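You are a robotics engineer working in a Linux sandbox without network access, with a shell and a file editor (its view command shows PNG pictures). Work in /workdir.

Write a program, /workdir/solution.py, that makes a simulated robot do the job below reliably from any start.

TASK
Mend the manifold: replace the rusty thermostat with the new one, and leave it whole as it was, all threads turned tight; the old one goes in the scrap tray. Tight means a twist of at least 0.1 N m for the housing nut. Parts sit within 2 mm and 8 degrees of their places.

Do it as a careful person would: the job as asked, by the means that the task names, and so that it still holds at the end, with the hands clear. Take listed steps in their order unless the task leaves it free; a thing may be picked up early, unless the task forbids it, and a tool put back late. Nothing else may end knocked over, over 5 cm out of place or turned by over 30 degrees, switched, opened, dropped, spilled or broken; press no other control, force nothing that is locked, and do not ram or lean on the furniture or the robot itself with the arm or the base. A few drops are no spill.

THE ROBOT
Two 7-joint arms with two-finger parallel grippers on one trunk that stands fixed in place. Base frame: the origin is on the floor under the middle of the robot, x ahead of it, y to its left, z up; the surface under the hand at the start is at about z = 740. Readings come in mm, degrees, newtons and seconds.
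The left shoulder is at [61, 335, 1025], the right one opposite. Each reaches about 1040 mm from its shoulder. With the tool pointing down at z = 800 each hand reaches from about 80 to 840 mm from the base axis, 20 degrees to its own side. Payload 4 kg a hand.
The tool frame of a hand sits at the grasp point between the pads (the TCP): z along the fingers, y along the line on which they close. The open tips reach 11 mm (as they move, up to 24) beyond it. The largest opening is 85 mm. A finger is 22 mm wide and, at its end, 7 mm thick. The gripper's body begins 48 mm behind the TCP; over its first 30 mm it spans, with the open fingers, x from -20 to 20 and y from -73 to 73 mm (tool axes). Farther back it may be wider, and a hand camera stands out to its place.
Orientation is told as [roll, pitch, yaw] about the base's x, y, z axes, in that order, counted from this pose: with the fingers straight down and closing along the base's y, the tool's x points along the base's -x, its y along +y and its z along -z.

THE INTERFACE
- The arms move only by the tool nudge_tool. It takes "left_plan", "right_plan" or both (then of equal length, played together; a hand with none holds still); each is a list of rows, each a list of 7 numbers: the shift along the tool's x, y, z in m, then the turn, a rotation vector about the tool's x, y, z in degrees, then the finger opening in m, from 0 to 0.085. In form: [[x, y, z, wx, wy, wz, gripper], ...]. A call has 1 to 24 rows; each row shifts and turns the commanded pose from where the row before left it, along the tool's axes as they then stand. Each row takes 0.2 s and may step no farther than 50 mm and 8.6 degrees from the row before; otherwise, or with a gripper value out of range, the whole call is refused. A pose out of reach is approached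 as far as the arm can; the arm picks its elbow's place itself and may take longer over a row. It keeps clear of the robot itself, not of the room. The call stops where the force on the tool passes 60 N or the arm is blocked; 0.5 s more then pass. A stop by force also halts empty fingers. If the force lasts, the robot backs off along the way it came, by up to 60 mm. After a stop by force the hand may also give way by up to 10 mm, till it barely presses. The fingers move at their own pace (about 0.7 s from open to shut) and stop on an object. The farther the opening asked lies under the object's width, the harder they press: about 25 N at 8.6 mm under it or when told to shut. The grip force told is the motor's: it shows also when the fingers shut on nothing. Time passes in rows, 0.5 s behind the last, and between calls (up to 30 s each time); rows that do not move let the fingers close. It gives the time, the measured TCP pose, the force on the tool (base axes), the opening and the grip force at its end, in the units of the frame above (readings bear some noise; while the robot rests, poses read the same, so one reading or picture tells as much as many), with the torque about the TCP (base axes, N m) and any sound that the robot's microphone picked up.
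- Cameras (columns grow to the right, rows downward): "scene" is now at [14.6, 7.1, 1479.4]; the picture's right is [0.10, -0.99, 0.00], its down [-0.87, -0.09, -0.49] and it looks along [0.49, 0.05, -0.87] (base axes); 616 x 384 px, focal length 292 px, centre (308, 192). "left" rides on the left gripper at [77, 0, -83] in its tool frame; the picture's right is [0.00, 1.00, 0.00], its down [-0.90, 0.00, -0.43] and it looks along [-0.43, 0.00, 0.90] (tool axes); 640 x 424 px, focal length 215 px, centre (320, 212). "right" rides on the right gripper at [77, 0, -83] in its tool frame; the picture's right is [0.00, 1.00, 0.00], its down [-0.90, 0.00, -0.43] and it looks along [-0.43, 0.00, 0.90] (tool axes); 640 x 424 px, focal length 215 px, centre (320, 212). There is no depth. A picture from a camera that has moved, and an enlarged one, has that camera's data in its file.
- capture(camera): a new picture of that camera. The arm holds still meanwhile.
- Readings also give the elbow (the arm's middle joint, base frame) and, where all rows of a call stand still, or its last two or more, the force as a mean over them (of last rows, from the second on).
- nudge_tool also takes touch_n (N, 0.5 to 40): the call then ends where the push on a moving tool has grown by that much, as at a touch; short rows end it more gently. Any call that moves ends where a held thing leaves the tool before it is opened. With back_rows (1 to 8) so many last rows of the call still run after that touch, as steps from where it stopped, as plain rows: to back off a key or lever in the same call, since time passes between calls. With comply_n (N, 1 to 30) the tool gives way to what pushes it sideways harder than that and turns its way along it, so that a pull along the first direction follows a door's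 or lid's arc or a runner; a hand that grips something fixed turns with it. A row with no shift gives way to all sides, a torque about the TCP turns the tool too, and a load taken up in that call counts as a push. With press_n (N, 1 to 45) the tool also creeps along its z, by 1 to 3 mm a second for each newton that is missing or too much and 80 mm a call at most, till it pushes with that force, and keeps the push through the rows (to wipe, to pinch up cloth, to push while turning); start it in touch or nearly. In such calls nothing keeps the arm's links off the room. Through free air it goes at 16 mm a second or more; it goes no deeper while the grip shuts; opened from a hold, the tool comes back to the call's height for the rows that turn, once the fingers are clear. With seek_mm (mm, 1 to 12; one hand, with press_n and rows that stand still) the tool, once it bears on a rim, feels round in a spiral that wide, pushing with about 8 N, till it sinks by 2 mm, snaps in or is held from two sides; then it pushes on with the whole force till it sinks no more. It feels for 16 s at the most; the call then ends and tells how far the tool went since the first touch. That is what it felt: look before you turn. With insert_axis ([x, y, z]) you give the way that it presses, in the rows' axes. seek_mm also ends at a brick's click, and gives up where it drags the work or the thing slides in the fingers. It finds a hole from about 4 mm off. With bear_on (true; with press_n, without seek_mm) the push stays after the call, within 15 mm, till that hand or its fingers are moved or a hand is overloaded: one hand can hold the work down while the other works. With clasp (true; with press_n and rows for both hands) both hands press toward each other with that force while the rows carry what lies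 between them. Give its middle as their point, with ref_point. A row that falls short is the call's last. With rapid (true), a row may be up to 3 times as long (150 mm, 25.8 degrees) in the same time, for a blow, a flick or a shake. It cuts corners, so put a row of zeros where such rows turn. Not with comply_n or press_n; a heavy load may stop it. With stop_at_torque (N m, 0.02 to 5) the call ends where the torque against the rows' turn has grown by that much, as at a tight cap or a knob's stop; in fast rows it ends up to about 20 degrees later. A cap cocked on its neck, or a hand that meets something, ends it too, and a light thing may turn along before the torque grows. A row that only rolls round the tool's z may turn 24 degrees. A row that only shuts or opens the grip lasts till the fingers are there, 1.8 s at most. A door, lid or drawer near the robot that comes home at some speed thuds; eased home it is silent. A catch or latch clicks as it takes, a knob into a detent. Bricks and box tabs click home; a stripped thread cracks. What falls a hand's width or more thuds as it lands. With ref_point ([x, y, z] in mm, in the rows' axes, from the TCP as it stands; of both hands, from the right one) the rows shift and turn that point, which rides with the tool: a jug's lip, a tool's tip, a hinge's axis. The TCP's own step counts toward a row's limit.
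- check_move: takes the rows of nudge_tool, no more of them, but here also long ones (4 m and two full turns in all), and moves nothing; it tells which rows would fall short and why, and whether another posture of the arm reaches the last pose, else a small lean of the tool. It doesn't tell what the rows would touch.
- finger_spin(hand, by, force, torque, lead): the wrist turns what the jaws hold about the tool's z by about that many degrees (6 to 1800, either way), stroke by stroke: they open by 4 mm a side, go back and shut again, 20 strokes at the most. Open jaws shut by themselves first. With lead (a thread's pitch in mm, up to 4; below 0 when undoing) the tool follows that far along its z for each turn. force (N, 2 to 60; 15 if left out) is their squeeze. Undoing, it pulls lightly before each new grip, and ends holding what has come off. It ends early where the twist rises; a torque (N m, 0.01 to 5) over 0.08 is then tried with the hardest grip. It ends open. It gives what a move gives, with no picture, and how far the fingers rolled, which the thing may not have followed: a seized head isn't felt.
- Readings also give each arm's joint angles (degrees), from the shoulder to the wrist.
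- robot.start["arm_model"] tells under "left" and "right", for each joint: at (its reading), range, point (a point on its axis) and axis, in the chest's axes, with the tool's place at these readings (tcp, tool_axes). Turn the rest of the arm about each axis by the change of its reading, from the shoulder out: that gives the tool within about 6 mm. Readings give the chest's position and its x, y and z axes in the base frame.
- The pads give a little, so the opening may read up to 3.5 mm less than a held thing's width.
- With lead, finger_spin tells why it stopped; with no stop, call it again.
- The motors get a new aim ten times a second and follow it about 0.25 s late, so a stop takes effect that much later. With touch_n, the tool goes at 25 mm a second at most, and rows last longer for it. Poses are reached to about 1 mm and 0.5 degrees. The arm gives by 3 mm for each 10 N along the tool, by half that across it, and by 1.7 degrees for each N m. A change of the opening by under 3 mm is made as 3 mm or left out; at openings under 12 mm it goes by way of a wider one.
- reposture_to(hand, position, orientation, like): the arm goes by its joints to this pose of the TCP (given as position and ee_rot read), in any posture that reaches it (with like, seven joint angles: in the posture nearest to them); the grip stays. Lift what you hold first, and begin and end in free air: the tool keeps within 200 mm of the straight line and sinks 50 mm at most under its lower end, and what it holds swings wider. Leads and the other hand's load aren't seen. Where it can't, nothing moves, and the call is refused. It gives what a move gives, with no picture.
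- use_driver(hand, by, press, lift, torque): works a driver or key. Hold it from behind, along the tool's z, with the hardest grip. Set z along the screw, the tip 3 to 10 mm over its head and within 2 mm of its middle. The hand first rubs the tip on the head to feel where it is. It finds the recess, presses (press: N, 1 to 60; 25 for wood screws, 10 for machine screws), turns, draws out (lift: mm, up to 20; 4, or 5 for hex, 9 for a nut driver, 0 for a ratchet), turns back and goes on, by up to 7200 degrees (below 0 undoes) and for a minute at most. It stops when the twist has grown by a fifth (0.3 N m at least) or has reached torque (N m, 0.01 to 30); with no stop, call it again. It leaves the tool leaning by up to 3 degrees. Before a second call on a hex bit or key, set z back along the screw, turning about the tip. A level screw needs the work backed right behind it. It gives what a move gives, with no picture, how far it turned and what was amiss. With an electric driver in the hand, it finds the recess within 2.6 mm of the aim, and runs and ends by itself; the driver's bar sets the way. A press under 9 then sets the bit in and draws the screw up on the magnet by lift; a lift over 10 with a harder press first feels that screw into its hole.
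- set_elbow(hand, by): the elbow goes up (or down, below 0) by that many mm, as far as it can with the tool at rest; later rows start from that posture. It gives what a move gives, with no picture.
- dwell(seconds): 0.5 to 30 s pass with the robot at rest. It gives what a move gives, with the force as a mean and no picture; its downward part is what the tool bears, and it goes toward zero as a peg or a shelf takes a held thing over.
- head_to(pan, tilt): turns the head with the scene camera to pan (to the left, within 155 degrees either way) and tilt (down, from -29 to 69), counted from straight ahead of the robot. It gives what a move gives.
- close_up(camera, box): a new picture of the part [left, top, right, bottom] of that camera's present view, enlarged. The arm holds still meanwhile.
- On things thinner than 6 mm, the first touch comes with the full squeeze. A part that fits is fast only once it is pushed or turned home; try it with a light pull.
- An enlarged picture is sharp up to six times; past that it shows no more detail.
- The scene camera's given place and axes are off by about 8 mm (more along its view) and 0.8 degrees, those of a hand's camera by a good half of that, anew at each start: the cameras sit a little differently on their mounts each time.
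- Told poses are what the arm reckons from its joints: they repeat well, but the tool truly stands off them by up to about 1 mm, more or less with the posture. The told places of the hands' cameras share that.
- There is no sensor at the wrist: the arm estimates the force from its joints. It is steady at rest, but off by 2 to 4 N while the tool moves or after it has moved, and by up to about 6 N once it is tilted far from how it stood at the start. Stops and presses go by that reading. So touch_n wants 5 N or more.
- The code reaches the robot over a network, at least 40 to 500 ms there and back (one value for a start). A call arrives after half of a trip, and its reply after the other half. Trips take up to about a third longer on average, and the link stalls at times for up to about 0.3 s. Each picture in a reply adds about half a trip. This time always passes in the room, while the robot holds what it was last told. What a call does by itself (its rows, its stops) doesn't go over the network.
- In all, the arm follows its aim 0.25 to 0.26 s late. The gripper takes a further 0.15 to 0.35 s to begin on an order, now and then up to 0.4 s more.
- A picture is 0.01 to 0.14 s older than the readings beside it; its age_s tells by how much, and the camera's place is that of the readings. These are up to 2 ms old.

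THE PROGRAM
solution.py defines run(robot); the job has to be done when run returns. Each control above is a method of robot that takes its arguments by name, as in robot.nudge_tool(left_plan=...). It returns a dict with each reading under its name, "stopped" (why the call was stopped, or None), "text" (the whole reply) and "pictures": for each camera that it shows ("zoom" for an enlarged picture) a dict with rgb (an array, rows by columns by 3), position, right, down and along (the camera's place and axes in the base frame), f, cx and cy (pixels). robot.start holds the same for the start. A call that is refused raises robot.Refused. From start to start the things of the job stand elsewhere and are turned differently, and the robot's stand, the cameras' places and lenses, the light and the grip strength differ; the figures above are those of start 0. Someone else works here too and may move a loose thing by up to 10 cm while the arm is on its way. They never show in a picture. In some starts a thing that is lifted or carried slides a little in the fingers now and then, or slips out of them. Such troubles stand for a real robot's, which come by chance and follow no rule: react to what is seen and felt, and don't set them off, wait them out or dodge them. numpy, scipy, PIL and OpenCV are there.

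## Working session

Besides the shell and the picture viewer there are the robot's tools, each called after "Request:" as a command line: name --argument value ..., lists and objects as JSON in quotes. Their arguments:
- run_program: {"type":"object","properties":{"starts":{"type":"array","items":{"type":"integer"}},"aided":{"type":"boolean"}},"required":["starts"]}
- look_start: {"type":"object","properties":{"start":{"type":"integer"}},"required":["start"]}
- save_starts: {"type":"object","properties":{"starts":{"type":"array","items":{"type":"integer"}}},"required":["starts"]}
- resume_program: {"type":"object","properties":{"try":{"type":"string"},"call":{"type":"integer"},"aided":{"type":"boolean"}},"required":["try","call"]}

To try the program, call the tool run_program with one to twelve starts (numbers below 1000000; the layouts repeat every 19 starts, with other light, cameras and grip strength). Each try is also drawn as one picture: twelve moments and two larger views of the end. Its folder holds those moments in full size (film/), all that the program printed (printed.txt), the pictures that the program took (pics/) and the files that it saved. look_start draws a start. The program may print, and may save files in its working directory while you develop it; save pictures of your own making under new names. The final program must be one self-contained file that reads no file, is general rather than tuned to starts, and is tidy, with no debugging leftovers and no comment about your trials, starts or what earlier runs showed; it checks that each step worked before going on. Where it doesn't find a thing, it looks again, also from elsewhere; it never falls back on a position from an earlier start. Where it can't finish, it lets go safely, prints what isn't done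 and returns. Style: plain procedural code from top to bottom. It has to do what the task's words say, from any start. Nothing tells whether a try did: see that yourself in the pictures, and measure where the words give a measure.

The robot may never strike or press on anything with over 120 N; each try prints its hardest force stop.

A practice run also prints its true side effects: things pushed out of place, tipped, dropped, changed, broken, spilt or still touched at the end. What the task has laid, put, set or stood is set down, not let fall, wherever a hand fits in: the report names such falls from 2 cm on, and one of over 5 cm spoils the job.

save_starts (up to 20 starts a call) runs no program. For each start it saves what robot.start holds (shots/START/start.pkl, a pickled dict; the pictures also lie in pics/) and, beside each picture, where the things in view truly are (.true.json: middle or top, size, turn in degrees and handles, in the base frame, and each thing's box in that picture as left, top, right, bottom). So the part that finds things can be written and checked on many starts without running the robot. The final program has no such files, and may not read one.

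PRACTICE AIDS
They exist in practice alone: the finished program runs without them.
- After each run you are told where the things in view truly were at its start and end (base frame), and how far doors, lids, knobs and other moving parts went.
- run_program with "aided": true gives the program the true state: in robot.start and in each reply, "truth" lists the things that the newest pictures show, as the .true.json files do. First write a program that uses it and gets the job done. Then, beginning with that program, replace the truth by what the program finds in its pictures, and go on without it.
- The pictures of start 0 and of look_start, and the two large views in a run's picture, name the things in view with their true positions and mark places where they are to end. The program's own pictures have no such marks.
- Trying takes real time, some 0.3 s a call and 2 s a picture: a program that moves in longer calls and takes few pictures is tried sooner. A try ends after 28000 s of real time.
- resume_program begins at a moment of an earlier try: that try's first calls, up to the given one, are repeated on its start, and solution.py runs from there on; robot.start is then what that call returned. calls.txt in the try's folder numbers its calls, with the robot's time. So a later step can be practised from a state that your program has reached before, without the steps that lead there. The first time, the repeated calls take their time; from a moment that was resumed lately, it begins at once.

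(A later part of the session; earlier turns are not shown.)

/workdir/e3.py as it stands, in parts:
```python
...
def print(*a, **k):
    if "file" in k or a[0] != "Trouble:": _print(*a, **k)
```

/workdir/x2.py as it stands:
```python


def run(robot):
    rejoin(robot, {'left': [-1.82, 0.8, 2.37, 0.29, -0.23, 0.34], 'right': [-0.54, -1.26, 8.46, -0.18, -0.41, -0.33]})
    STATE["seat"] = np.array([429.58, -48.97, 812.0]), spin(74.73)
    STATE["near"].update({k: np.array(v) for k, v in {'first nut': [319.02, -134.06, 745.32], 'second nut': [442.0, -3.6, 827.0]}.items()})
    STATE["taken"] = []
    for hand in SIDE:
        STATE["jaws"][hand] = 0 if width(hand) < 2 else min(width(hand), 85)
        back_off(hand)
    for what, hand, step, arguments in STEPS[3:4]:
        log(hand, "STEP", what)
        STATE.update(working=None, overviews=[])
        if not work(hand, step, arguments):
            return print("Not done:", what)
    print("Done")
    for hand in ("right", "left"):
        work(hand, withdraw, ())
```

View /workdir/runs/042_start202/film.png

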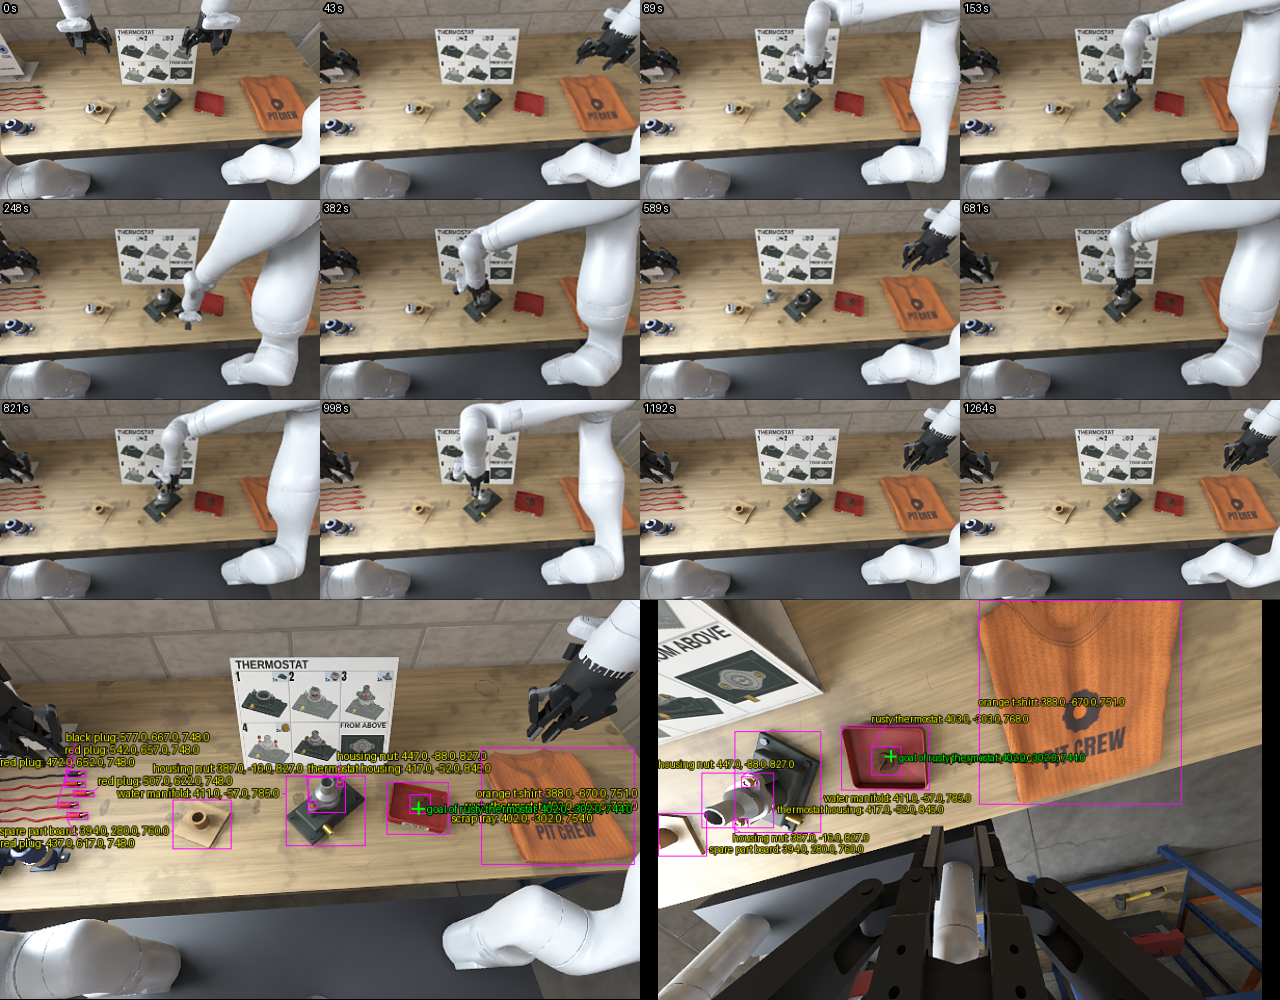

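```bash
cd /workdir && cat > verify.py <<'E'
import glob,sys,cv2,numpy as np
run=sys.argv[1]; rows=[]
for d in sorted(glob.glob(f'runs/{run}_start*')):
    fs=sorted(glob.glob(d+'/pics/*.png'),key=lambda f:int(f.split('/')[-1].split('_')[0]))
    sc=[i for i,f in enumerate(fs) if 'scene' in f]
    pr=open(d+'/printed.txt').read()
    back=7+int(sys.argv[2].split(',').count(d.split('start')[1])) if len(sys.argv)>2 else 7
    seated=[f for f in fs[:sc[-back]] if 'zoom' in f][-1]
    housing=[f for f in fs[sc[-3]:] if 'zoom' in f][0]
    tray=[f for f in fs if 'zoom' in f][-1]
    t=np.hstack([cv2.resize(cv2.imread(f),(264,175),interpolation=cv2.INTER_AREA) for f in (seated,housing,tray)])
    cv2.putText(t,d.split('start')[1],(4,20),0,.7,(0,255,255),2); rows.append(t)
while len(rows)%2: rows.append(rows[0]*0)
h=len(rows)//2
cv2.imwrite('ends.png',np.hstack([np.vstack(rows[:h]),np.vstack(rows[h:])]))
E
python3 verify.py 042 204,205
```

```text
(no output)
```

View /workdir/ends.png

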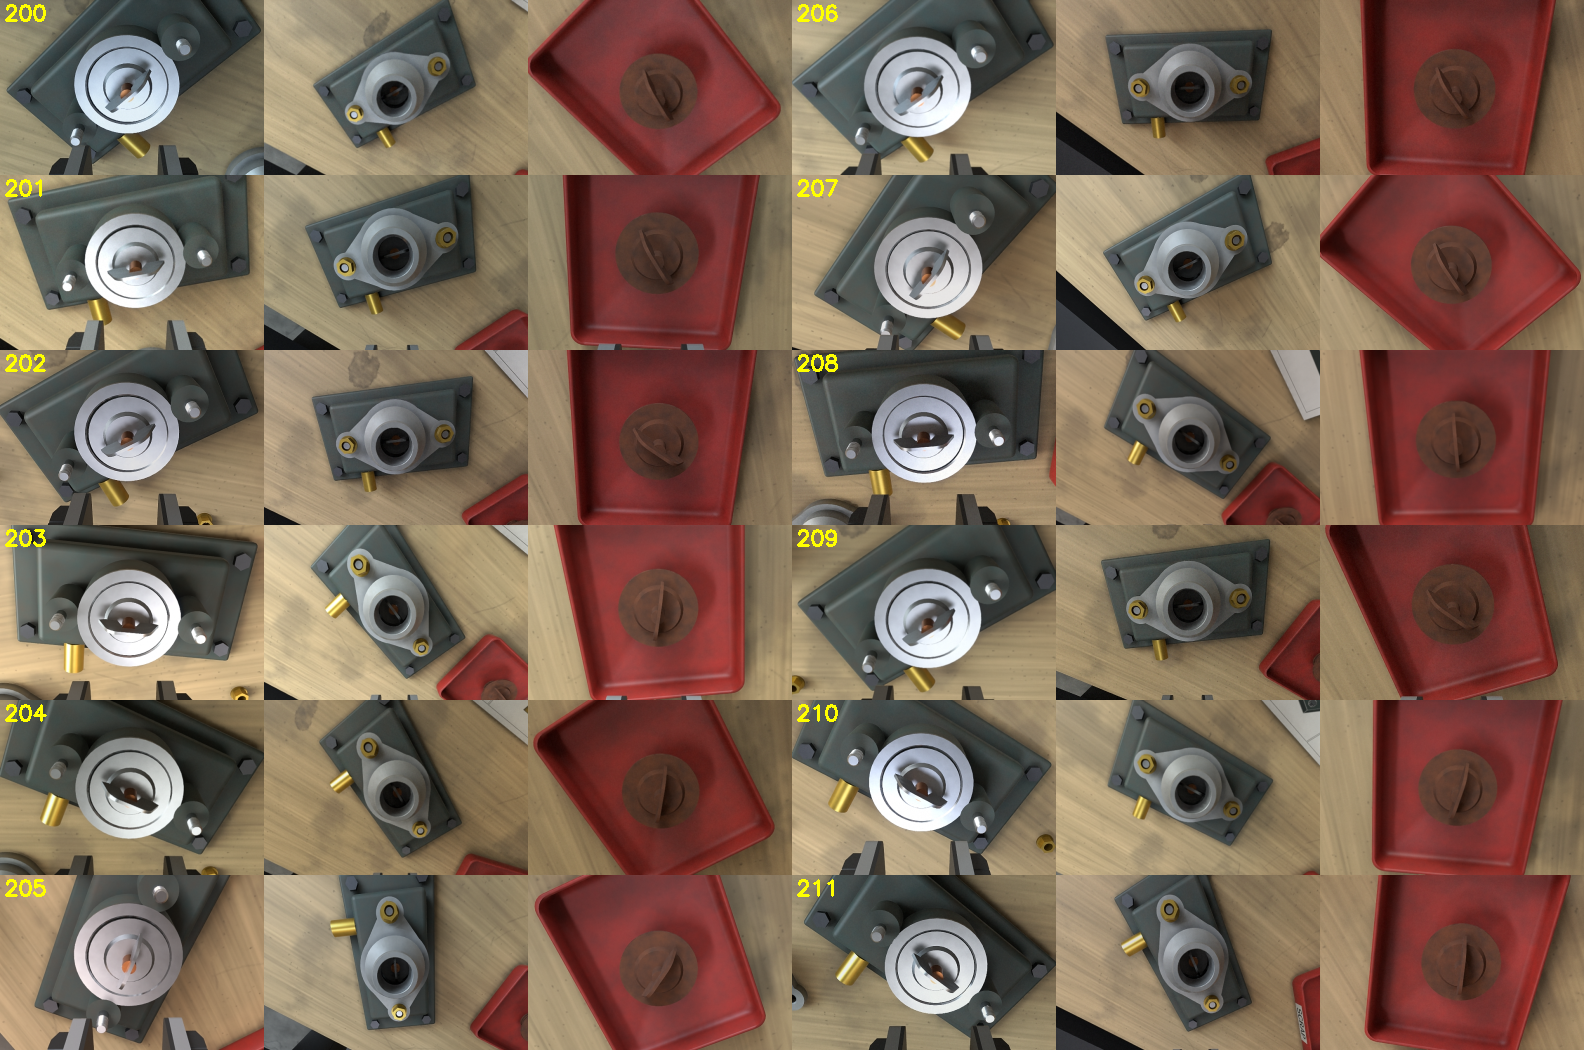

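```bash
cd /workdir && cp solution.py final_042.py && md5sum solution.py
```

```text
658e4b63c525b2ca481d868c0f6e0afd  solution.py
```

Request:
run_program --starts '[212,213,214,215,216,217,218,4321,55555,76543,314159,987654]'

```text
start 212: the program ran to its end; ended at 1258 s after 668 calls; force stops 0; side effects: none; picture: runs/043_start212/film.png
truly, at the start (base frame, mm): water manifold middle [368.0, -96.0, 785.0], turned -92.0 degrees; thermostat middle [391.0, 247.0, 774.0], turned -122.0 degrees; thermostat housing middle [375.0, -96.0, 845.0], turned -92.0 degrees; housing nut middle [377.0, -49.0, 827.0], turned -92.0 degrees; housing nut middle [374.0, -143.0, 827.0], turned -92.0 degrees; scrap tray top [410.0, -349.0, 744.0], turned -99.0 degrees; scrap tray middle [410.0, -349.0, 754.0], turned -99.0 degrees; thermostat leaflet middle [631.0, -64.0, 873.0], turned -80.0 degrees; spare part board middle [365.0, 280.0, 760.0], turned -84.0 degrees
truly, at the end (base frame, mm): water manifold middle [368.0, -96.0, 785.0], turned -92.0 degrees; thermostat housing middle [376.0, -96.0, 845.0], turned -92.0 degrees; housing nut middle [377.0, -49.0, 827.0], turned -114.0 degrees; housing nut middle [374.0, -143.0, 827.0], turned -56.0 degrees; rusty thermostat middle [409.0, -351.0, 768.0], turned -91.0 degrees; scrap tray top [410.0, -349.0, 744.0], turned -99.0 degrees; scrap tray middle [410.0, -349.0, 754.0], turned -99.0 degrees; red plug middle [437.0, 567.0, 748.0], turned 0.0 degrees; spare part board middle [365.0, 280.0, 760.0], turned -84.0 degrees; red plug middle [507.0, 572.0, 748.0], turned 0.0 degrees; red plug middle [472.0, 602.0, 748.0], turned 0.0 degrees; red plug middle [542.0, 607.0, 748.0], turned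 0.0 degrees; black plug middle [577.0, 617.0, 748.0], turned 0.0 degrees; orange t-shirt middle [388.0, -720.0, 751.0], its own corners (two of the hem, then the upper outer ends) [[546.0, -674.0, 748.0], [546.0, -766.0, 750.0], [443.0, -820.0, 750.0], [443.0, -619.0, 750.0]], the middle of its top edge [571.0, -719.0, 742.0], 29% lying open
Done: the new thermostat is in, both nuts are tight and the rusty one is in the scrap tray.

start 213: the program ran to its end; ended at 1534 s after 662 calls; force stops 0; side effects: none; picture: runs/043_start213/film.png
truly, at the start (base frame, mm): water manifold middle [456.0, 61.0, 785.0], turned -51.0 degrees; thermostat middle [503.0, 351.0, 773.0], turned -14.0 degrees; thermostat housing middle [462.0, 66.0, 845.0], turned -51.0 degrees; housing nut middle [433.0, 102.0, 827.0], turned -51.0 degrees; housing nut middle [492.0, 29.0, 827.0], turned -51.0 degrees; scrap tray top [436.0, -299.0, 744.0], turned -82.0 degrees; spare part board middle [480.0, 286.0, 760.0], turned -65.0 degrees; red plug middle [487.0, 567.0, 748.0], turned 0.0 degrees
truly, at the end (base frame, mm): water manifold middle [457.0, 61.0, 785.0], turned -51.0 degrees; thermostat housing middle [462.0, 67.0, 845.0], turned -52.0 degrees; housing nut middle [433.0, 103.0, 827.0], turned -7.0 degrees; housing nut middle [492.0, 29.0, 827.0], turned -7.0 degrees; rusty thermostat middle [437.0, -299.0, 768.0], turned -82.0 degrees; scrap tray top [436.0, -299.0, 744.0], turned -82.0 degrees; scrap tray middle [436.0, -299.0, 754.0], turned -82.0 degrees; red plug middle [487.0, 567.0, 748.0], turned 0.0 degrees; spare part board middle [480.0, 286.0, 760.0], turned -65.0 degrees; red plug middle [522.0, 602.0, 748.0], turned 0.0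 degrees; red plug middle [557.0, 572.0, 748.0], turned 0.0 degrees; red plug middle [592.0, 607.0, 748.0], turned 0.0 degrees; orange t-shirt middle [438.0, -720.0, 751.0], its own corners (two of the hem, then the upper outer ends) [[595.0, -674.0, 748.0], [595.0, -766.0, 750.0], [493.0, -820.0, 750.0], [493.0, -619.0, 750.0]], the middle of its top edge [621.0, -720.0, 742.0], 29% lying open; black plug middle [627.0, 617.0, 748.0], turned 0.0 degrees
Done: the new thermostat is in, both nuts are tight and the rusty one is in the scrap tray.

start 214: the program ran to its end; ended at 1336 s after 659 calls; force stops 0; side effects: none; picture: runs/043_start214/film.png
truly, at the start (base frame, mm): water manifold middle [383.0, -84.0, 785.0], turned -159.0 degrees; thermostat middle [415.0, 217.0, 773.0], turned 112.0 degrees; thermostat housing middle [385.0, -91.0, 845.0], turned -159.0 degrees; housing nut middle [429.0, -74.0, 827.0], turned -159.0 degrees; housing nut middle [341.0, -108.0, 827.0], turned -159.0 degrees; rusty thermostat middle [385.0, -91.0, 805.0], turned -159.0 degrees; scrap tray top [366.0, -399.0, 744.0], turned -110.0 degrees; scrap tray middle [366.0, -399.0, 754.0], turned -110.0 degrees; spare part board middle [447.0, 179.0, 760.0], turned -79.0 degrees; thermostat leaflet middle [643.0, -44.0, 873.0], turned -85.0 degrees
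truly, at the end (base frame, mm): water manifold middle [383.0, -84.0, 785.0], turned -160.0 degrees; thermostat middle [386.0, -92.0, 805.0], turned -160.0 degrees; thermostat housing middle [386.0, -92.0, 845.0], turned -160.0 degrees; housing nut middle [430.0, -75.0, 827.0], turned 100.0 degrees; housing nut middle [342.0, -108.0, 827.0], turned 115.0 degrees; rusty thermostat middle [367.0, -399.0, 768.0], turned -160.0 degrees; scrap tray top [366.0, -399.0, 744.0], turned -110.0 degrees; scrap tray middle [366.0, -399.0, 754.0], turned -110.0 degrees; red plug middle [437.0, 517.0, 748.0], turned 0.0 degrees; red plug middle [472.0, 552.0, 748.0], turned 0.0 degrees; red plug middle [507.0, 522.0, 748.0], turned 0.0 degrees; red plug middle [542.0, 557.0, 748.0], turned 0.0 degrees; black plug middle [577.0, 567.0, 748.0], turned 0.0 degrees; spare part board middle [447.0, 179.0, 760.0], turned -79.0 degrees
Done: the new thermostat is in, both nuts are tight and the rusty one is in the scrap tray.

start 215: the program ran to its end; ended at 1289 s after 652 calls; force stops 0; side effects: none; picture: runs/043_start215/film.png
truly, at the start (base frame, mm): water manifold middle [374.0, -18.0, 785.0], turned -72.0 degrees; thermostat middle [353.0, 287.0, 774.0], turned 134.0 degrees; thermostat housing middle [381.0, -16.0, 845.0], turned -72.0 degrees; housing nut middle [367.0, 29.0, 827.0], turned -72.0 degrees; housing nut middle [396.0, -60.0, 827.0], turned -72.0 degrees; rusty thermostat middle [381.0, -16.0, 805.0], turned -72.0 degrees; scrap tray top [420.0, -290.0, 744.0], turned -101.0 degrees; scrap tray middle [420.0, -290.0, 754.0], turned -101.0 degrees; thermostat leaflet middle [640.0, 56.0, 873.0], turned -109.0 degrees;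 spare part board middle [393.0, 268.0, 760.0], turned -112.0 degrees
truly, at the end (base frame, mm): water manifold middle [374.0, -18.0, 785.0], turned -72.0 degrees; thermostat middle [381.0, -16.0, 805.0], turned 109.0 degrees; thermostat housing middle [382.0, -15.0, 845.0], turned -71.0 degrees; housing nut middle [367.0, 29.0, 827.0], turned -89.0 degrees; housing nut middle [396.0, -60.0, 827.0], turned -29.0 degrees; rusty thermostat middle [421.0, -291.0, 768.0], turned -71.0 degrees; scrap tray top [420.0, -290.0, 744.0], turned -101.0 degrees; scrap tray middle [420.0, -290.0, 754.0], turned -101.0 degrees; spare part board middle [393.0, 268.0, 760.0], turned -112.0 degrees; red plug middle [437.0, 617.0, 748.0], turned 0.0 degrees; red plug middle [507.0, 622.0, 748.0], turned 0.0 degrees; orange t-shirt middle [388.0, -670.0, 751.0], its own corners (two of the hem, then the upper outer ends) [[545.0, -624.0, 748.0], [545.0, -716.0, 750.0], [443.0, -770.0, 750.0], [443.0, -569.0, 750.0]], the middle of its top edge [571.0, -670.0, 742.0], 29% lying open; red plug middle [472.0, 652.0, 748.0], turned 0.0 degrees; red plug middle [542.0, 657.0, 748.0], turned 0.0 degrees; black plug middle [577.0, 667.0, 748.0], turned 0.0 degrees
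Done: the new thermostat is in, both nuts are tight and the rusty one is in the scrap tray.

start 216: the program ran to its end; ended at 1468 s after 684 calls; force stops 0; side effects: none; picture: runs/043_start216/film.png
truly, at the start (base frame, mm): water manifold middle [491.0, 45.0, 785.0], turned -67.0 degrees; thermostat middle [513.0, 459.0, 777.0], turned -63.0 degrees; thermostat housing middle [498.0, 48.0, 845.0], turned -67.0 degrees; housing nut middle [480.0, 91.0, 827.0], turned -67.0 degrees; housing nut middle [516.0, 5.0, 827.0], turned -67.0 degrees; scrap tray top [469.0, -210.0, 744.0], turned -70.0 degrees; spare part board middle [513.0, 459.0, 760.0], turned -63.0 degrees; thermostat leaflet middle [760.0, 116.0, 873.0], turned -94.0 degrees; scrap tray middle [469.0, -210.0, 754.0], turned -70.0 degrees
truly, at the end (base frame, mm): water manifold middle [491.0, 45.0, 785.0], turned -67.0 degrees; thermostat housing middle [498.0, 49.0, 845.0], turned -68.0 degrees; housing nut middle [480.0, 92.0, 827.0], turned -87.0 degrees; housing nut middle [516.0, 5.0, 827.0], turned -29.0 degrees; rusty thermostat middle [470.0, -209.0, 768.0], turned -66.0 degrees; scrap tray top [469.0, -210.0, 744.0], turned -70.0 degrees; spare part board middle [513.0, 459.0, 760.0], turned -63.0 degrees; orange t-shirt middle [488.0, -570.0, 751.0], its own corners (two of the hem, then the upper outer ends) [[645.0, -524.0, 748.0], [646.0, -616.0, 750.0], [543.0, -670.0, 750.0], [543.0, -469.0, 750.0]], the middle of its top edge [671.0, -569.0, 742.0], 29% lying open; scrap tray middle [469.0, -210.0, 754.0], turned -70.0 degrees
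Trouble: the rusty thermostat slipped out of the fingers
Trouble: the new thermostat slipped out of the fingers
Done: the new thermostat is in, both nuts are tight and the rusty one is in the scrap tray.

start 217: the program ran to its end; ended at 1533 s after 794 calls; force stops 0; side effects: none; picture: runs/043_start217/film.png
truly, at the start (base frame, mm): water manifold middle [311.0, 106.0, 785.0], turned -83.0 degrees; thermostat middle [480.0, 344.0, 763.0], turned -164.0 degrees; thermostat housing middle [318.0, 107.0, 845.0], turned -83.0 degrees; housing nut middle [312.0, 153.0, 827.0], turned -83.0 degrees; housing nut middle [324.0, 60.0, 827.0], turned -83.0 degrees; scrap tray top [382.0, -242.0, 744.0], turned -86.0 degrees; spare part board middle [394.0, 358.0, 760.0], turned -93.0 degrees; thermostat leaflet middle [623.0, 85.0, 873.0], turned -81.0 degrees; red plug middle [437.0, 667.0, 748.0], turned 0.0 degrees; red plug middle [507.0, 672.0, 748.0], turned 0.0 degrees; scrap tray middle [382.0, -242.0, 754.0], turned -86.0 degrees; red plug middle [472.0, 702.0, 748.0], turned 0.0 degrees; red plug middle [542.0, 707.0, 748.0], turned 0.0 degrees
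truly, at the end (base frame, mm): water manifold middle [311.0, 106.0, 785.0], turned -83.0 degrees; thermostat housing middle [318.0, 107.0, 845.0], turned -83.0 degrees; housing nut middle [312.0, 153.0, 827.0], turned -105.0 degrees; housing nut middle [324.0, 60.0, 827.0], turned -105.0 degrees; rusty thermostat middle [382.0, -243.0, 768.0], turned -82.0 degrees; scrap tray top [382.0, -242.0, 744.0], turned -86.0 degrees; spare part board middle [394.0, 358.0, 760.0], turned -93.0 degrees; orange t-shirt middle [388.0, -620.0, 751.0], its own corners (two of the hem, then the upper outer ends) [[545.0, -574.0, 748.0], [545.0, -666.0, 750.0], [443.0, -720.0, 750.0], [443.0, -519.0, 750.0]], the middle of its top edge [571.0, -620.0, 742.0], 29% lying open; scrap tray middle [382.0, -242.0, 754.0], turned -86.0 degrees; red plug middle [437.0, 667.0, 748.0], turned 0.0 degrees; red plug middle [507.0, 672.0, 748.0], turned 0.0 degrees; red plug middle [472.0, 702.0, 748.0], turned 0.0 degrees
Trouble: the jaws missed the new thermostat
Done: the new thermostat is in, both nuts are tight and the rusty one is in the scrap tray.

start 218: the program ran to its end; ended at 1592 s after 719 calls; force stops 0; side effects: none; picture: runs/043_start218/film.png
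truly, at the start (base frame, mm): water manifold middle [474.0, 12.0, 785.0], turned -86.0 degrees; thermostat middle [491.0, 391.0, 765.0], turned -28.0 degrees; thermostat housing middle [482.0, 12.0, 845.0], turned -86.0 degrees; housing nut middle [479.0, 59.0, 827.0], turned -86.0 degrees; housing nut middle [484.0, -35.0, 827.0], turned -86.0 degrees; scrap tray top [487.0, -195.0, 744.0], turned -76.0 degrees; scrap tray middle [487.0, -195.0, 754.0], turned -76.0 degrees; spare part board middle [468.0, 330.0, 760.0], turned -125.0 degrees; thermostat leaflet middle [727.0, 57.0, 873.0], turned -100.0 degrees
truly, at the end (base frame, mm): water manifold middle [474.0, 12.0, 785.0], turned -86.0 degrees; thermostat housing middle [481.0, 12.0, 845.0], turned -86.0 degrees; housing nut middle [479.0, 59.0, 827.0], turned -101.0 degrees; housing nut middle [484.0, -34.0, 827.0], turned -102.0 degrees; rusty thermostat middle [488.0, -195.0, 768.0], turned -86.0 degrees; scrap tray top [487.0, -195.0, 744.0], turned -76.0 degrees; spare part board middle [468.0, 330.0, 760.0], turned -125.0 degrees; orange t-shirt middle [438.0, -620.0, 751.0], its own corners (two of the hem, then the upper outer ends) [[595.0, -574.0, 748.0], [595.0, -666.0, 750.0], [493.0, -720.0, 750.0], [493.0, -519.0, 750.0]], the middle of its top edge [621.0, -620.0, 742.0], 29% lying open; red plug middle [487.0, 667.0, 748.0], turned 0.0 degrees; scrap tray middle [487.0, -195.0, 754.0], turned -76.0 degrees; red plug middle [557.0, 672.0, 748.0], turned 0.0 degrees; red plug middle [522.0, 702.0, 748.0], turned 0.0 degrees
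Trouble: the jaws missed the second nut
Done: the new thermostat is in, both nuts are tight and the rusty one is in the scrap tray.

start 4321: the program ran to its end; ended at 1548 s after 796 calls; force stops 0; side effects: none; picture: runs/043_start4321/film.png
truly, at the start (base frame, mm): water manifold middle [311.0, 106.0, 785.0], turned -83.0 degrees; thermostat middle [480.0, 344.0, 763.0], turned -164.0 degrees; thermostat housing middle [318.0, 107.0, 845.0], turned -83.0 degrees; housing nut middle [312.0, 153.0, 827.0], turned -83.0 degrees; housing nut middle [324.0, 60.0, 827.0], turned -83.0 degrees; rusty thermostat middle [318.0, 107.0, 805.0], turned -83.0 degrees; scrap tray top [382.0, -242.0, 744.0], turned -86.0 degrees; thermostat leaflet middle [623.0, 85.0, 873.0], turned -81.0 degrees; spare part board middle [394.0, 358.0, 760.0], turned -93.0 degrees; scrap tray middle [382.0, -242.0, 754.0], turned -86.0 degrees; red plug middle [437.0, 667.0, 748.0], turned 0.0 degrees; red plug middle [507.0, 672.0, 748.0], turned 0.0 degrees
truly, at the end (base frame, mm): water manifold middle [311.0, 106.0, 785.0], turned -83.0 degrees; thermostat housing middle [318.0, 107.0, 845.0], turned -82.0 degrees; housing nut middle [312.0, 153.0, 827.0], turned -96.0 degrees; housing nut middle [324.0, 60.0, 827.0], turned -97.0 degrees; rusty thermostat middle [383.0, -243.0, 768.0], turned -82.0 degrees; scrap tray top [382.0, -242.0, 744.0], turned -86.0 degrees; spare part board middle [394.0, 358.0, 760.0], turned -93.0 degrees; orange t-shirt middle [388.0, -620.0, 751.0], its own corners (two of the hem, then the upper outer ends) [[545.0, -574.0, 748.0], [545.0, -666.0, 750.0], [443.0, -720.0, 750.0], [443.0, -519.0, 750.0]], the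 middle of its top edge [571.0, -620.0, 742.0], 29% lying open; scrap tray middle [382.0, -242.0, 754.0], turned -86.0 degrees; red plug middle [437.0, 667.0, 748.0], turned 0.0 degrees; red plug middle [507.0, 672.0, 748.0], turned 0.0 degrees; red plug middle [472.0, 702.0, 748.0], turned 0.0 degrees
Trouble: the new thermostat is no longer where it was
Done: the new thermostat is in, both nuts are tight and the rusty one is in the scrap tray.

start 55555: the program ran to its end; ended at 1461 s after 696 calls; force stops 0; side effects: none; picture: runs/043_start55555/film.png
truly, at the start (base frame, mm): water manifold middle [467.0, -24.0, 785.0], turned -86.0 degrees; thermostat middle [484.0, 414.0, 765.0], turned -77.0 degrees; thermostat housing middle [475.0, -23.0, 845.0], turned -86.0 degrees; housing nut middle [472.0, 24.0, 827.0], turned -86.0 degrees; housing nut middle [478.0, -70.0, 827.0], turned -86.0 degrees; scrap tray top [456.0, -219.0, 744.0], turned -90.0 degrees; scrap tray middle [456.0, -219.0, 754.0], turned -90.0 degrees; spare part board middle [426.0, 386.0, 760.0], turned -72.0 degrees; thermostat leaflet middle [725.0, 38.0, 873.0], turned -105.0 degrees
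truly, at the end (base frame, mm): water manifold middle [467.0, -24.0, 785.0], turned -86.0 degrees; thermostat housing middle [475.0, -22.0, 845.0], turned -86.0 degrees; housing nut middle [472.0, 24.0, 827.0], turned -101.0 degrees; housing nut middle [478.0, -70.0, 827.0], turned -101.0 degrees; rusty thermostat middle [457.0, -219.0, 768.0], turned -86.0 degrees; scrap tray top [456.0, -219.0, 744.0], turned -90.0 degrees; spare part board middle [426.0, 386.0, 760.0], turned -72.0 degrees; orange t-shirt middle [438.0, -620.0, 751.0], its own corners (two of the hem, then the upper outer ends) [[596.0, -574.0, 748.0], [596.0, -666.0, 750.0], [493.0, -720.0, 750.0], [493.0, -519.0, 750.0]], the middle of its top edge [621.0, -619.0, 742.0], 29% lying open; scrap tray middle [456.0, -219.0, 754.0], turned -90.0 degrees; red plug middle [487.0, 667.0, 748.0], turned 0.0 degrees; red plug middle [557.0, 672.0, 748.0], turned 0.0 degrees; red plug middle [522.0, 702.0, 748.0], turned 0.0 degrees
Done: the new thermostat is in, both nuts are tight and the rusty one is in the scrap tray.

start 76543: the program ran to its end; ended at 1320 s after 662 calls; force stops 0; side effects: none; picture: runs/043_start76543/film.png
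truly, at the start (base frame, mm): water manifold middle [429.0, -15.0, 785.0], turned -37.0 degrees; thermostat middle [401.0, 359.0, 777.0], turned -98.0 degrees; thermostat housing middle [433.0, -9.0, 845.0], turned -37.0 degrees; housing nut middle [396.0, 20.0, 827.0], turned -37.0 degrees; housing nut middle [471.0, -37.0, 827.0], turned -37.0 degrees; scrap tray top [413.0, -267.0, 744.0], turned -101.0 degrees; scrap tray middle [413.0, -267.0, 754.0], turned -101.0 degrees; spare part board middle [401.0, 359.0, 760.0], turned -98.0 degrees; thermostat leaflet middle [705.0, 48.0, 873.0], turned -83.0 degrees
truly, at the end (base frame, mm): water manifold middle [429.0, -14.0, 785.0], turned -37.0 degrees; thermostat housing middle [433.0, -9.0, 845.0], turned -37.0 degrees; housing nut middle [396.0, 20.0, 827.0], turned 11.0 degrees; housing nut middle [471.0, -37.0, 827.0], turned 8.0 degrees; rusty thermostat middle [414.0, -267.0, 768.0], turned -67.0 degrees; scrap tray top [413.0, -267.0, 744.0], turned -101.0 degrees; spare part board middle [401.0, 359.0, 760.0], turned -98.0 degrees; scrap tray middle [413.0, -267.0, 754.0], turned -101.0 degrees; orange t-shirt middle [438.0, -620.0, 751.0], its own corners (two of the hem, then the upper outer ends) [[595.0, -574.0, 748.0], [595.0, -666.0, 750.0], [493.0, -720.0, 750.0], [493.0, -519.0, 750.0]], the middle of its top edge [621.0, -620.0, 742.0], 29% lying open; red plug middle [487.0, 667.0, 748.0], turned 0.0 degrees; red plug middle [557.0, 672.0, 748.0], turned 0.0 degrees; red plug middle [522.0, 702.0, 748.0], turned 0.0 degrees
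Done: the new thermostat is in, both nuts are tight and the rusty one is in the scrap tray.

start 314159: the program ran to its end; ended at 1400 s after 654 calls; force stops 0; side effects: none; picture: runs/043_start314159/film.png
truly, at the start (base frame, mm): water manifold middle [424.0, -47.0, 785.0], turned -105.0 degrees; thermostat middle [395.0, 280.0, 773.0], turned -82.0 degrees; thermostat housing middle [431.0, -49.0, 845.0], turned -105.0 degrees; housing nut middle [443.0, -4.0, 827.0], turned -105.0 degrees; housing nut middle [418.0, -95.0, 827.0], turned -105.0 degrees; scrap tray top [423.0, -257.0, 744.0], turned -91.0 degrees; scrap tray middle [423.0, -257.0, 754.0], turned -91.0 degrees; thermostat leaflet middle [657.0, -14.0, 873.0], turned -83.0 degrees; spare part board middle [379.0, 329.0, 760.0], turned -95.0 degrees
truly, at the end (base frame, mm): water manifold middle [424.0, -47.0, 785.0], turned -105.0 degrees; thermostat middle [431.0, -49.0, 805.0], turned 75.0 degrees; thermostat housing middle [432.0, -49.0, 845.0], turned -105.0 degrees; housing nut middle [444.0, -4.0, 827.0], turned -127.0 degrees; housing nut middle [419.0, -95.0, 827.0], turned -129.0 degrees; rusty thermostat middle [424.0, -257.0, 768.0], turned -106.0 degrees; scrap tray top [423.0, -257.0, 744.0], turned -91.0 degrees; spare part board middle [379.0, 329.0, 760.0], turned -95.0 degrees; red plug middle [437.0, 617.0, 748.0], turned 0.0 degrees; scrap tray middle [423.0, -257.0, 754.0], turned -91.0 degrees; red plug middle [507.0, 622.0, 748.0], turned 0.0 degrees; orange t-shirt middle [388.0, -670.0, 751.0], its own corners (two of the hem, then the upper outer ends) [[545.0, -624.0, 748.0], [545.0, -716.0, 750.0], [443.0, -770.0, 750.0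], [443.0, -569.0, 750.0]], the middle of its top edge [571.0, -670.0, 742.0], 29% lying open; red plug middle [472.0, 652.0, 748.0], turned 0.0 degrees; red plug middle [542.0, 657.0, 748.0], turned 0.0 degrees; black plug middle [577.0, 667.0, 748.0], turned 0.0 degrees
Done: the new thermostat is in, both nuts are tight and the rusty one is in the scrap tray.

start 987654: the program ran to its end; ended at 1458 s after 696 calls; force stops 0; side effects: none; picture: runs/043_start987654/film.png
truly, at the start (base frame, mm): water manifold middle [462.0, -41.0, 785.0], turned -141.0 degrees; thermostat middle [482.0, 327.0, 765.0], turned -104.0 degrees; thermostat housing middle [467.0, -47.0, 845.0], turned -141.0 degrees; housing nut middle [504.0, -18.0, 827.0], turned -141.0 degrees; housing nut middle [430.0, -77.0, 827.0], turned -141.0 degrees; scrap tray top [509.0, -277.0, 744.0], turned -85.0 degrees; scrap tray middle [509.0, -277.0, 754.0], turned -85.0 degrees; spare part board middle [545.0, 341.0, 760.0], turned -84.0 degrees
truly, at the end (base frame, mm): water manifold middle [462.0, -42.0, 785.0], turned -141.0 degrees; thermostat housing middle [468.0, -47.0, 845.0], turned -141.0 degrees; housing nut middle [504.0, -18.0, 827.0], turned 142.0 degrees; housing nut middle [430.0, -77.0, 827.0], turned -160.0 degrees; rusty thermostat middle [509.0, -277.0, 768.0], turned -141.0 degrees; scrap tray top [509.0, -277.0, 744.0], turned -85.0 degrees; spare part board middle [545.0, 341.0, 760.0], turned -84.0 degrees; scrap tray middle [509.0, -277.0, 754.0], turned -85.0 degrees; red plug middle [537.0, 617.0, 748.0], turned 0.0 degrees; orange t-shirt middle [488.0, -670.0, 751.0], its own corners (two of the hem, then the upper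 outer ends) [[645.0, -624.0, 748.0], [645.0, -716.0, 750.0], [543.0, -770.0, 750.0], [543.0, -569.0, 750.0]], the middle of its top edge [671.0, -670.0, 742.0], 29% lying open; red plug middle [572.0, 652.0, 748.0], turned 0.0 degrees; red plug middle [607.0, 622.0, 748.0], turned 0.0 degrees
Done: the new thermostat is in, both nuts are tight and the rusty one is in the scrap tray.
```

```bash
cd /workdir; python3 verify.py 043; for s in 1104 15; do echo == $s; grep -E " down |twist|nut on stud|STEP (put the (first|second)|tight)" runs/041_start$s/log.txt | tail -16 | cut -c1-230; done; grep -n capture runs/043_start214/calls.txt | tail -9; sed -n '590,625p' runs/043_start214/calls.txt; cat rs.py | head -30
```

```text
== 1104
 764.0 r STEP put the first nut back  | w 55.8 g 0.1 J [-14, 66, -104, 108, 62, 94, 68]
 794.9 r nut on stud score 0.26 at [ 347.45 -167.06  821.83] tilt 0.0 yaw 169.5 | off [-12.55 102.94  82.33] tilt 0 dyaw 10 | w 55.8 g 0.1 J [-25, 40, -84, 115, 44, 67, 71]
 857.5 r nut on stud score 0.86 at [ 349.6  -164.14  829.68] tilt 0.0 yaw 28.8 | off [-0.4  -0.14  0.18] tilt 0 dyaw -0 | w 20.4 g 0.1 J [68, 16, 48, 118, -15, 52, -43]
1044.5 r down 822.18  | w 15.0 g 30.0 J [53, 23, 31, 124, -20, 38, 21]
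1059.5 r nut on stud score 0.90 at [ 349.24 -164.3   822.28] tilt 0.0 yaw 173.6 | off [-0.76 -0.3   0.78] tilt 0 dyaw -0 | w 18.7 g 0.0 J [76, 18, 59, 118, -19, 54, -83]
1059.5 r STEP put the second nut back  | w 18.7 g 0.0 J [76, 18, 59, 118, -19, 54, -83]
1082.9 r nut on stud score 0.30 at [400.66 -80.71 820.16] tilt 0.0 yaw 42.3 | off [50.66 83.29 -1.34] tilt 0 dyaw -12 | w 18.7 g 0.1 J [24, 24, -17, 102, 8, 56, -30]
1136.5 r nut on stud score 0.89 at [397.18 -83.53 828.58] tilt 0.0 yaw 27.3 | off [-0.82 -0.53 -0.92] tilt 0 dyaw 0 | w 20.4 g 0.0 J [-6, 42, -70, 101, 42, 69, -17]
1319.7 r down 821.19  | w 13.9 g 30.2 J [33, 30, -4, 108, 4, 42, 20]
1334.3 r nut on stud score 0.86 at [396.92 -83.45 821.06] tilt 0.0 yaw 9.0 | off [-1.08 -0.45 -0.44] tilt 0 dyaw 0 | w 19.0 g 0.1 J [39, 22, 4, 102, -2, 56, -20]
1334.3 r STEP tighten the first nut  | w 19.0 g 0.1 J [39, 22, 4, 102, -2, 56, -20]
1355.7 r nut on stud score 0.91 at [ 349.19 -164.17  821.85] tilt 0.0 yaw 113.9 | off [-0.81 -0.17  0.35] tilt 0 dyaw -0 | w 19.0 g 0.1 J [47, 13, 20, 118, -5, 51, -100]
1371.0 r twist 0.22 [(0, 13.3, 0.19), (4, 13.3, 0.36), (8, 13.9, 0.34), (12, 13.9, 0.36), (16, 14.3, 0.27)] 0.13  | w 19.7 g 0.0 J [-13, 36, -60, 122, 44, 48, -38]
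1373.1 r STEP tighten the second nut  | w 19.7 g 0.1 J [-20, 31, -69, 117, 35, 56, -30]
1397.4 r nut on stud score 0.89 at [397.31 -83.3  821.8 ] tilt 0.0 yaw 128.5 | off [-0.69 -0.3   0.3 ] tilt 0 dyaw -0 | w 19.7 g 0.1 J [24, 24, -17, 102, 8, 56, -30]
1411.5 r twist 0.22 [(0, 13.3, 0.16), (4, 13.6, 0.46), (8, 13.9, 0.37), (12, 13.9, 0.5), (16, 14.3, 0.29)] 0.11  | w 19.0 g 0.0 J [19, 32, -24, 108, 18, 44, 0]
== 15
 871.0 r STEP put the first nut back  | w 55.4 g 0.1 J [-2, 60, -84, 85, 59, 87, 58]
 901.3 r nut on stud score 0.26 at [432.38 -79.78 820.25] tilt 0.0 yaw 155.5 | off [78.38 70.22 80.75] tilt 0 dyaw 18 | w 55.4 g 0.1 J [79, 47, 80, 98, -47, 77, -41]
 955.0 r nut on stud score 0.91 at [430.1  -76.12 829.7 ] tilt 0.0 yaw 126.3 | off [ 0.1  -0.12  0.2 ] tilt 0 dyaw -1 | w 19.9 g 0.1 J [-8, 56, -86, 95, 56, 84, 45]
1134.1 r down 822.2  | w 14.8 g 40.8 J [55, 34, 30, 103, -22, 49, -5]
1150.2 r nut on stud score 0.88 at [430.01 -76.07 822.02] tilt 0.0 yaw 99.4 | off [ 0.01 -0.07  0.52] tilt 0 dyaw -1 | w 18.7 g 0.0 J [-8, 59, -90, 95, 59, 87, 42]
1150.2 r STEP put the second nut back  | w 18.7 g 0.0 J [-8, 59, -90, 95, 59, 87, 42]
1176.0 r nut on stud score 0.31 at [505.13 -14.92 817.3 ] tilt 0.0 yaw 52.8 | off [75.13 61.08 -4.2 ] tilt 0 dyaw 13 | w 18.7 g 0.0 J [19, 41, -29, 75, 20, 69, 34]
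1228.4 r nut on stud score 0.91 at [503.67 -17.54 829.41] tilt 0.0 yaw 69.3 | off [-0.33  0.46 -0.09] tilt 0 dyaw -1 | w 19.9 g 0.0 J [6, 52, -64, 75, 46, 80, -28]
1409.5 r down 821.91  | w 14.8 g 40.7 J [51, 44, 29, 83, -24, 59, -8]
1423.8 r nut on stud score 0.86 at [503.44 -17.65 821.94] tilt 0.0 yaw 164.7 | off [-0.56  0.35  0.44] tilt 0 dyaw -0 | w 18.7 g 0.0 J [54, 40, 35, 78, -23, 70, -24]
1423.8 r STEP tighten the first nut  | w 18.7 g 0.0 J [54, 40, 35, 78, -23, 70, -24]
1451.8 r nut on stud score 0.88 at [429.88 -76.21 822.16] tilt 0.0 yaw 100.6 | off [-0.12 -0.21  0.66] tilt 0 dyaw 1 | w 18.7 g 0.0 J [68, 33, 53, 98, -29, 64, -58]
1464.6 r twist 0.31 [(0, 12.9, 0.0), (4, 13.3, 0.27), (8, 13.7, 0.47), (12, 14.0, 0.31)] 0.0  | w 18.7 g 0.1 J [25, 34, -14, 102, 10, 47, -14]
1466.7 r STEP tighten the second nut  | w 18.7 g 0.1 J [24, 28, -15, 98, 8, 55, -13]
1485.0 r nut on stud score 0.91 at [503.67 -17.55 822.37] tilt 0.0 yaw 104.7 | off [-0.33  0.45  0.87] tilt 0 dyaw -0 | w 18.7 g 0.1 J [21, 40, -27, 76, 18, 68, 35]
1497.0 r twist 0.3 [(0, 12.9, 0.02), (4, 13.3, 0.35), (8, 13.7, 0.34), (12, 14.0, 0.34)] 0.06  | w 18.7 g 0.0 J [38, 42, 5, 82, -4, 56, 1]
272:272 620.9 s capture
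306:306 676.1 s capture
341:341 734.8 s capture
473:473 997.1 s capture
605:605 1251.1 s capture
625:625 1286.0 s capture
645:645 1314.3 s capture
647:647 1316.3 s capture
658:658 1334.6 s capture
590 1228.6 s nudge_tool
591 1231.1 s nudge_tool
592 1233.0 s nudge_tool
593 1234.2 s dwell
594 1234.4 s close_up
595 1237.0 s nudge_tool
596 1238.2 s dwell
597 1238.4 s close_up
598 1240.2 s nudge_tool
599 1241.4 s dwell
600 1241.7 s close_up
601 1243.3 s nudge_tool
602 1246.6 s nudge_tool
603 1249.7 s reposture_to
604 1250.9 s dwell
605 1251.1 s capture
606 1254.1 s nudge_tool
607 1255.3 s dwell
608 1255.5 s close_up
609 1259.1 s nudge_tool
610 1260.3 s dwell
611 1260.5 s close_up
612 1262.5 s nudge_tool
613 1263.7 s dwell
614 1263.9 s close_up
615 1267.6 s nudge_tool
616 1270.7 s nudge_tool
617 1272.2 s nudge_tool
618 1273.1 s nudge_tool
619 1274.0 s nudge_tool
620 1276.3 s nudge_tool
621 1277.2 s nudge_tool
622 1280.3 s nudge_tool
623 1284.6 s reposture_to
624 1285.8 s dwell
625 1286.0 s capture
"""rs.py RUN TIME [last step offset]: writes x2.py, which goes on with the job from that moment (hands empty)."""
import sys,re
run,T=sys.argv[1],float(sys.argv[2]); more=int(sys.argv[3]) if len(sys.argv)>3 else 99
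err={};near={};step=-1;seat=None
for l in open(f'runs/{run}/log.txt'):
    m=re.match(r'\s*([\d.]+) ([lr]) (.*)',l)
    if not m or float(m[1])>T: continue
    h={'l':'left','r':'right'}[m[2]]; r=m[3]; f=lambda s:[float(x) for x in s.split()]
    if r.startswith('STEP'): step+=1
    if r.startswith('calibrated'):
        err[h]=f(re.search(r'\[(.*?)\]',r)[1]); seat=f(re.search(r'at \[(.*?)\]',r)[1])
    if r.startswith('stub'): yaw=float(re.search(r'\]\] (\S+)',r)[1])
    k=re.match(r'recognise 2 (.*?) [\d.]+ score ([\d.]+) at \[(.*?)\]',r)
    if k and float(k[2])>0.5:
        p=f(k[3]); p[2]+={'housing':30}.get(k[1],5 if 'nut' in k[1] else 0); near[k[1]]=p
    k=re.match(r'tray \[(.*?)\]',r)
    if k: near['tray']=f(k[1])+[744]
for a in sys.argv[4:]:
    n,p=a.split('='); near[n]=[float(x) for x in p.split(',')]
call=max(int(l.split()[0]) for l in open(f'runs/{run}/calls.txt') if float(l.split()[1])<=T+0.05)
open('x2.py','w').write(f'''

def run(robot):
    rejoin(robot, {err})
    STATE["seat"] = np.array({seat}), spin({yaw})
    STATE["near"].update({{k: np.array(v) for k, v in {near}.items()}})
    STATE["taken"] = []
    for hand in SIDE:
        STATE["jaws"][hand] = 0 if width(hand) < 2 else min(width(hand), 85)
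        back_off(hand)
```

View /workdir/ends.png

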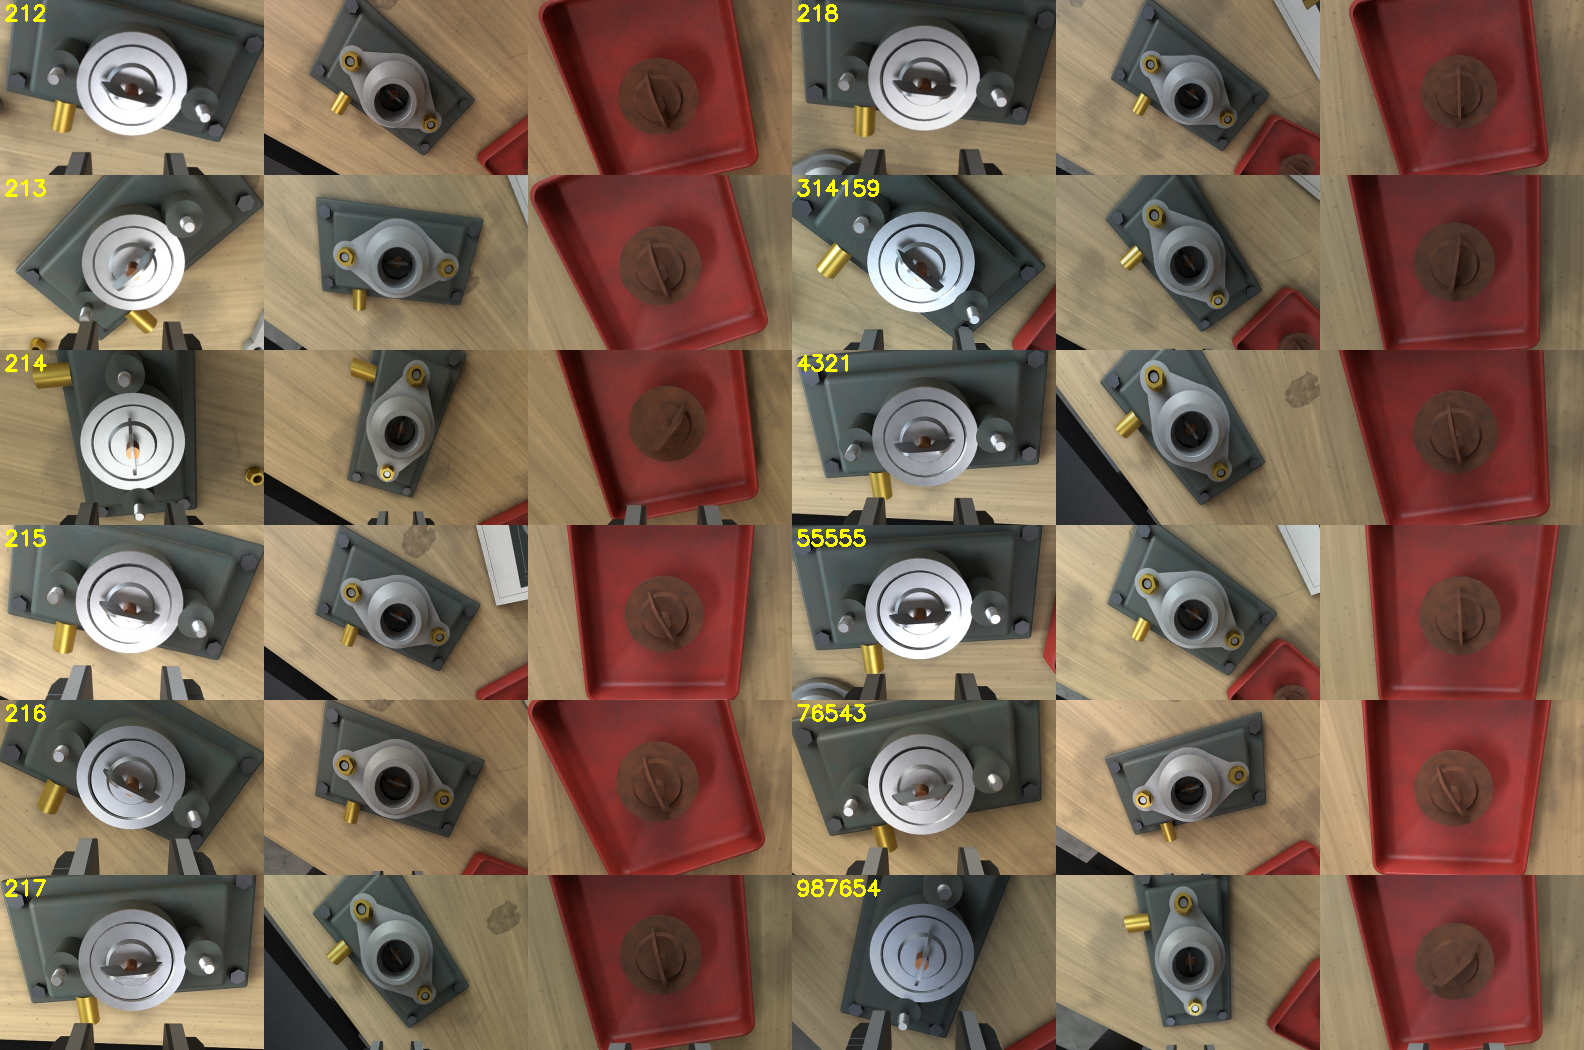

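```bash
cd /workdir && sed -n '625,644p' runs/043_start214/calls.txt && cat > solution.py <<'E'
def run(robot):
    r = robot.start
    show = lambda by, r: print(by, r["right_position"], r["right_ee_rot"], "w", r["right_width"], "g", r["right_grip_force"], "Mz", r["right_moment"][2])
    show(0, r)
    for by in range(4, 24, 4):
        show(by, robot.nudge_tool(right_plan=[[0, 0, 0, 0, 0, 4, 0]]))
    show("open", robot.nudge_tool(right_plan=[[0, 0, 0, 0, 0, 0, 0.02]]))
E
```

```text
625 1286.0 s capture
626 1289.2 s nudge_tool
627 1290.4 s dwell
628 1290.5 s close_up
629 1292.8 s nudge_tool
630 1294.0 s dwell
631 1294.2 s close_up
632 1296.0 s nudge_tool
633 1297.2 s dwell
634 1297.4 s close_up
635 1299.4 s nudge_tool
636 1302.5 s nudge_tool
637 1303.8 s nudge_tool
638 1304.7 s nudge_tool
639 1305.6 s nudge_tool
640 1306.6 s nudge_tool
641 1308.9 s nudge_tool
642 1309.8 s nudge_tool
643 1312.9 s nudge_tool
644 1314.1 s dwell
```

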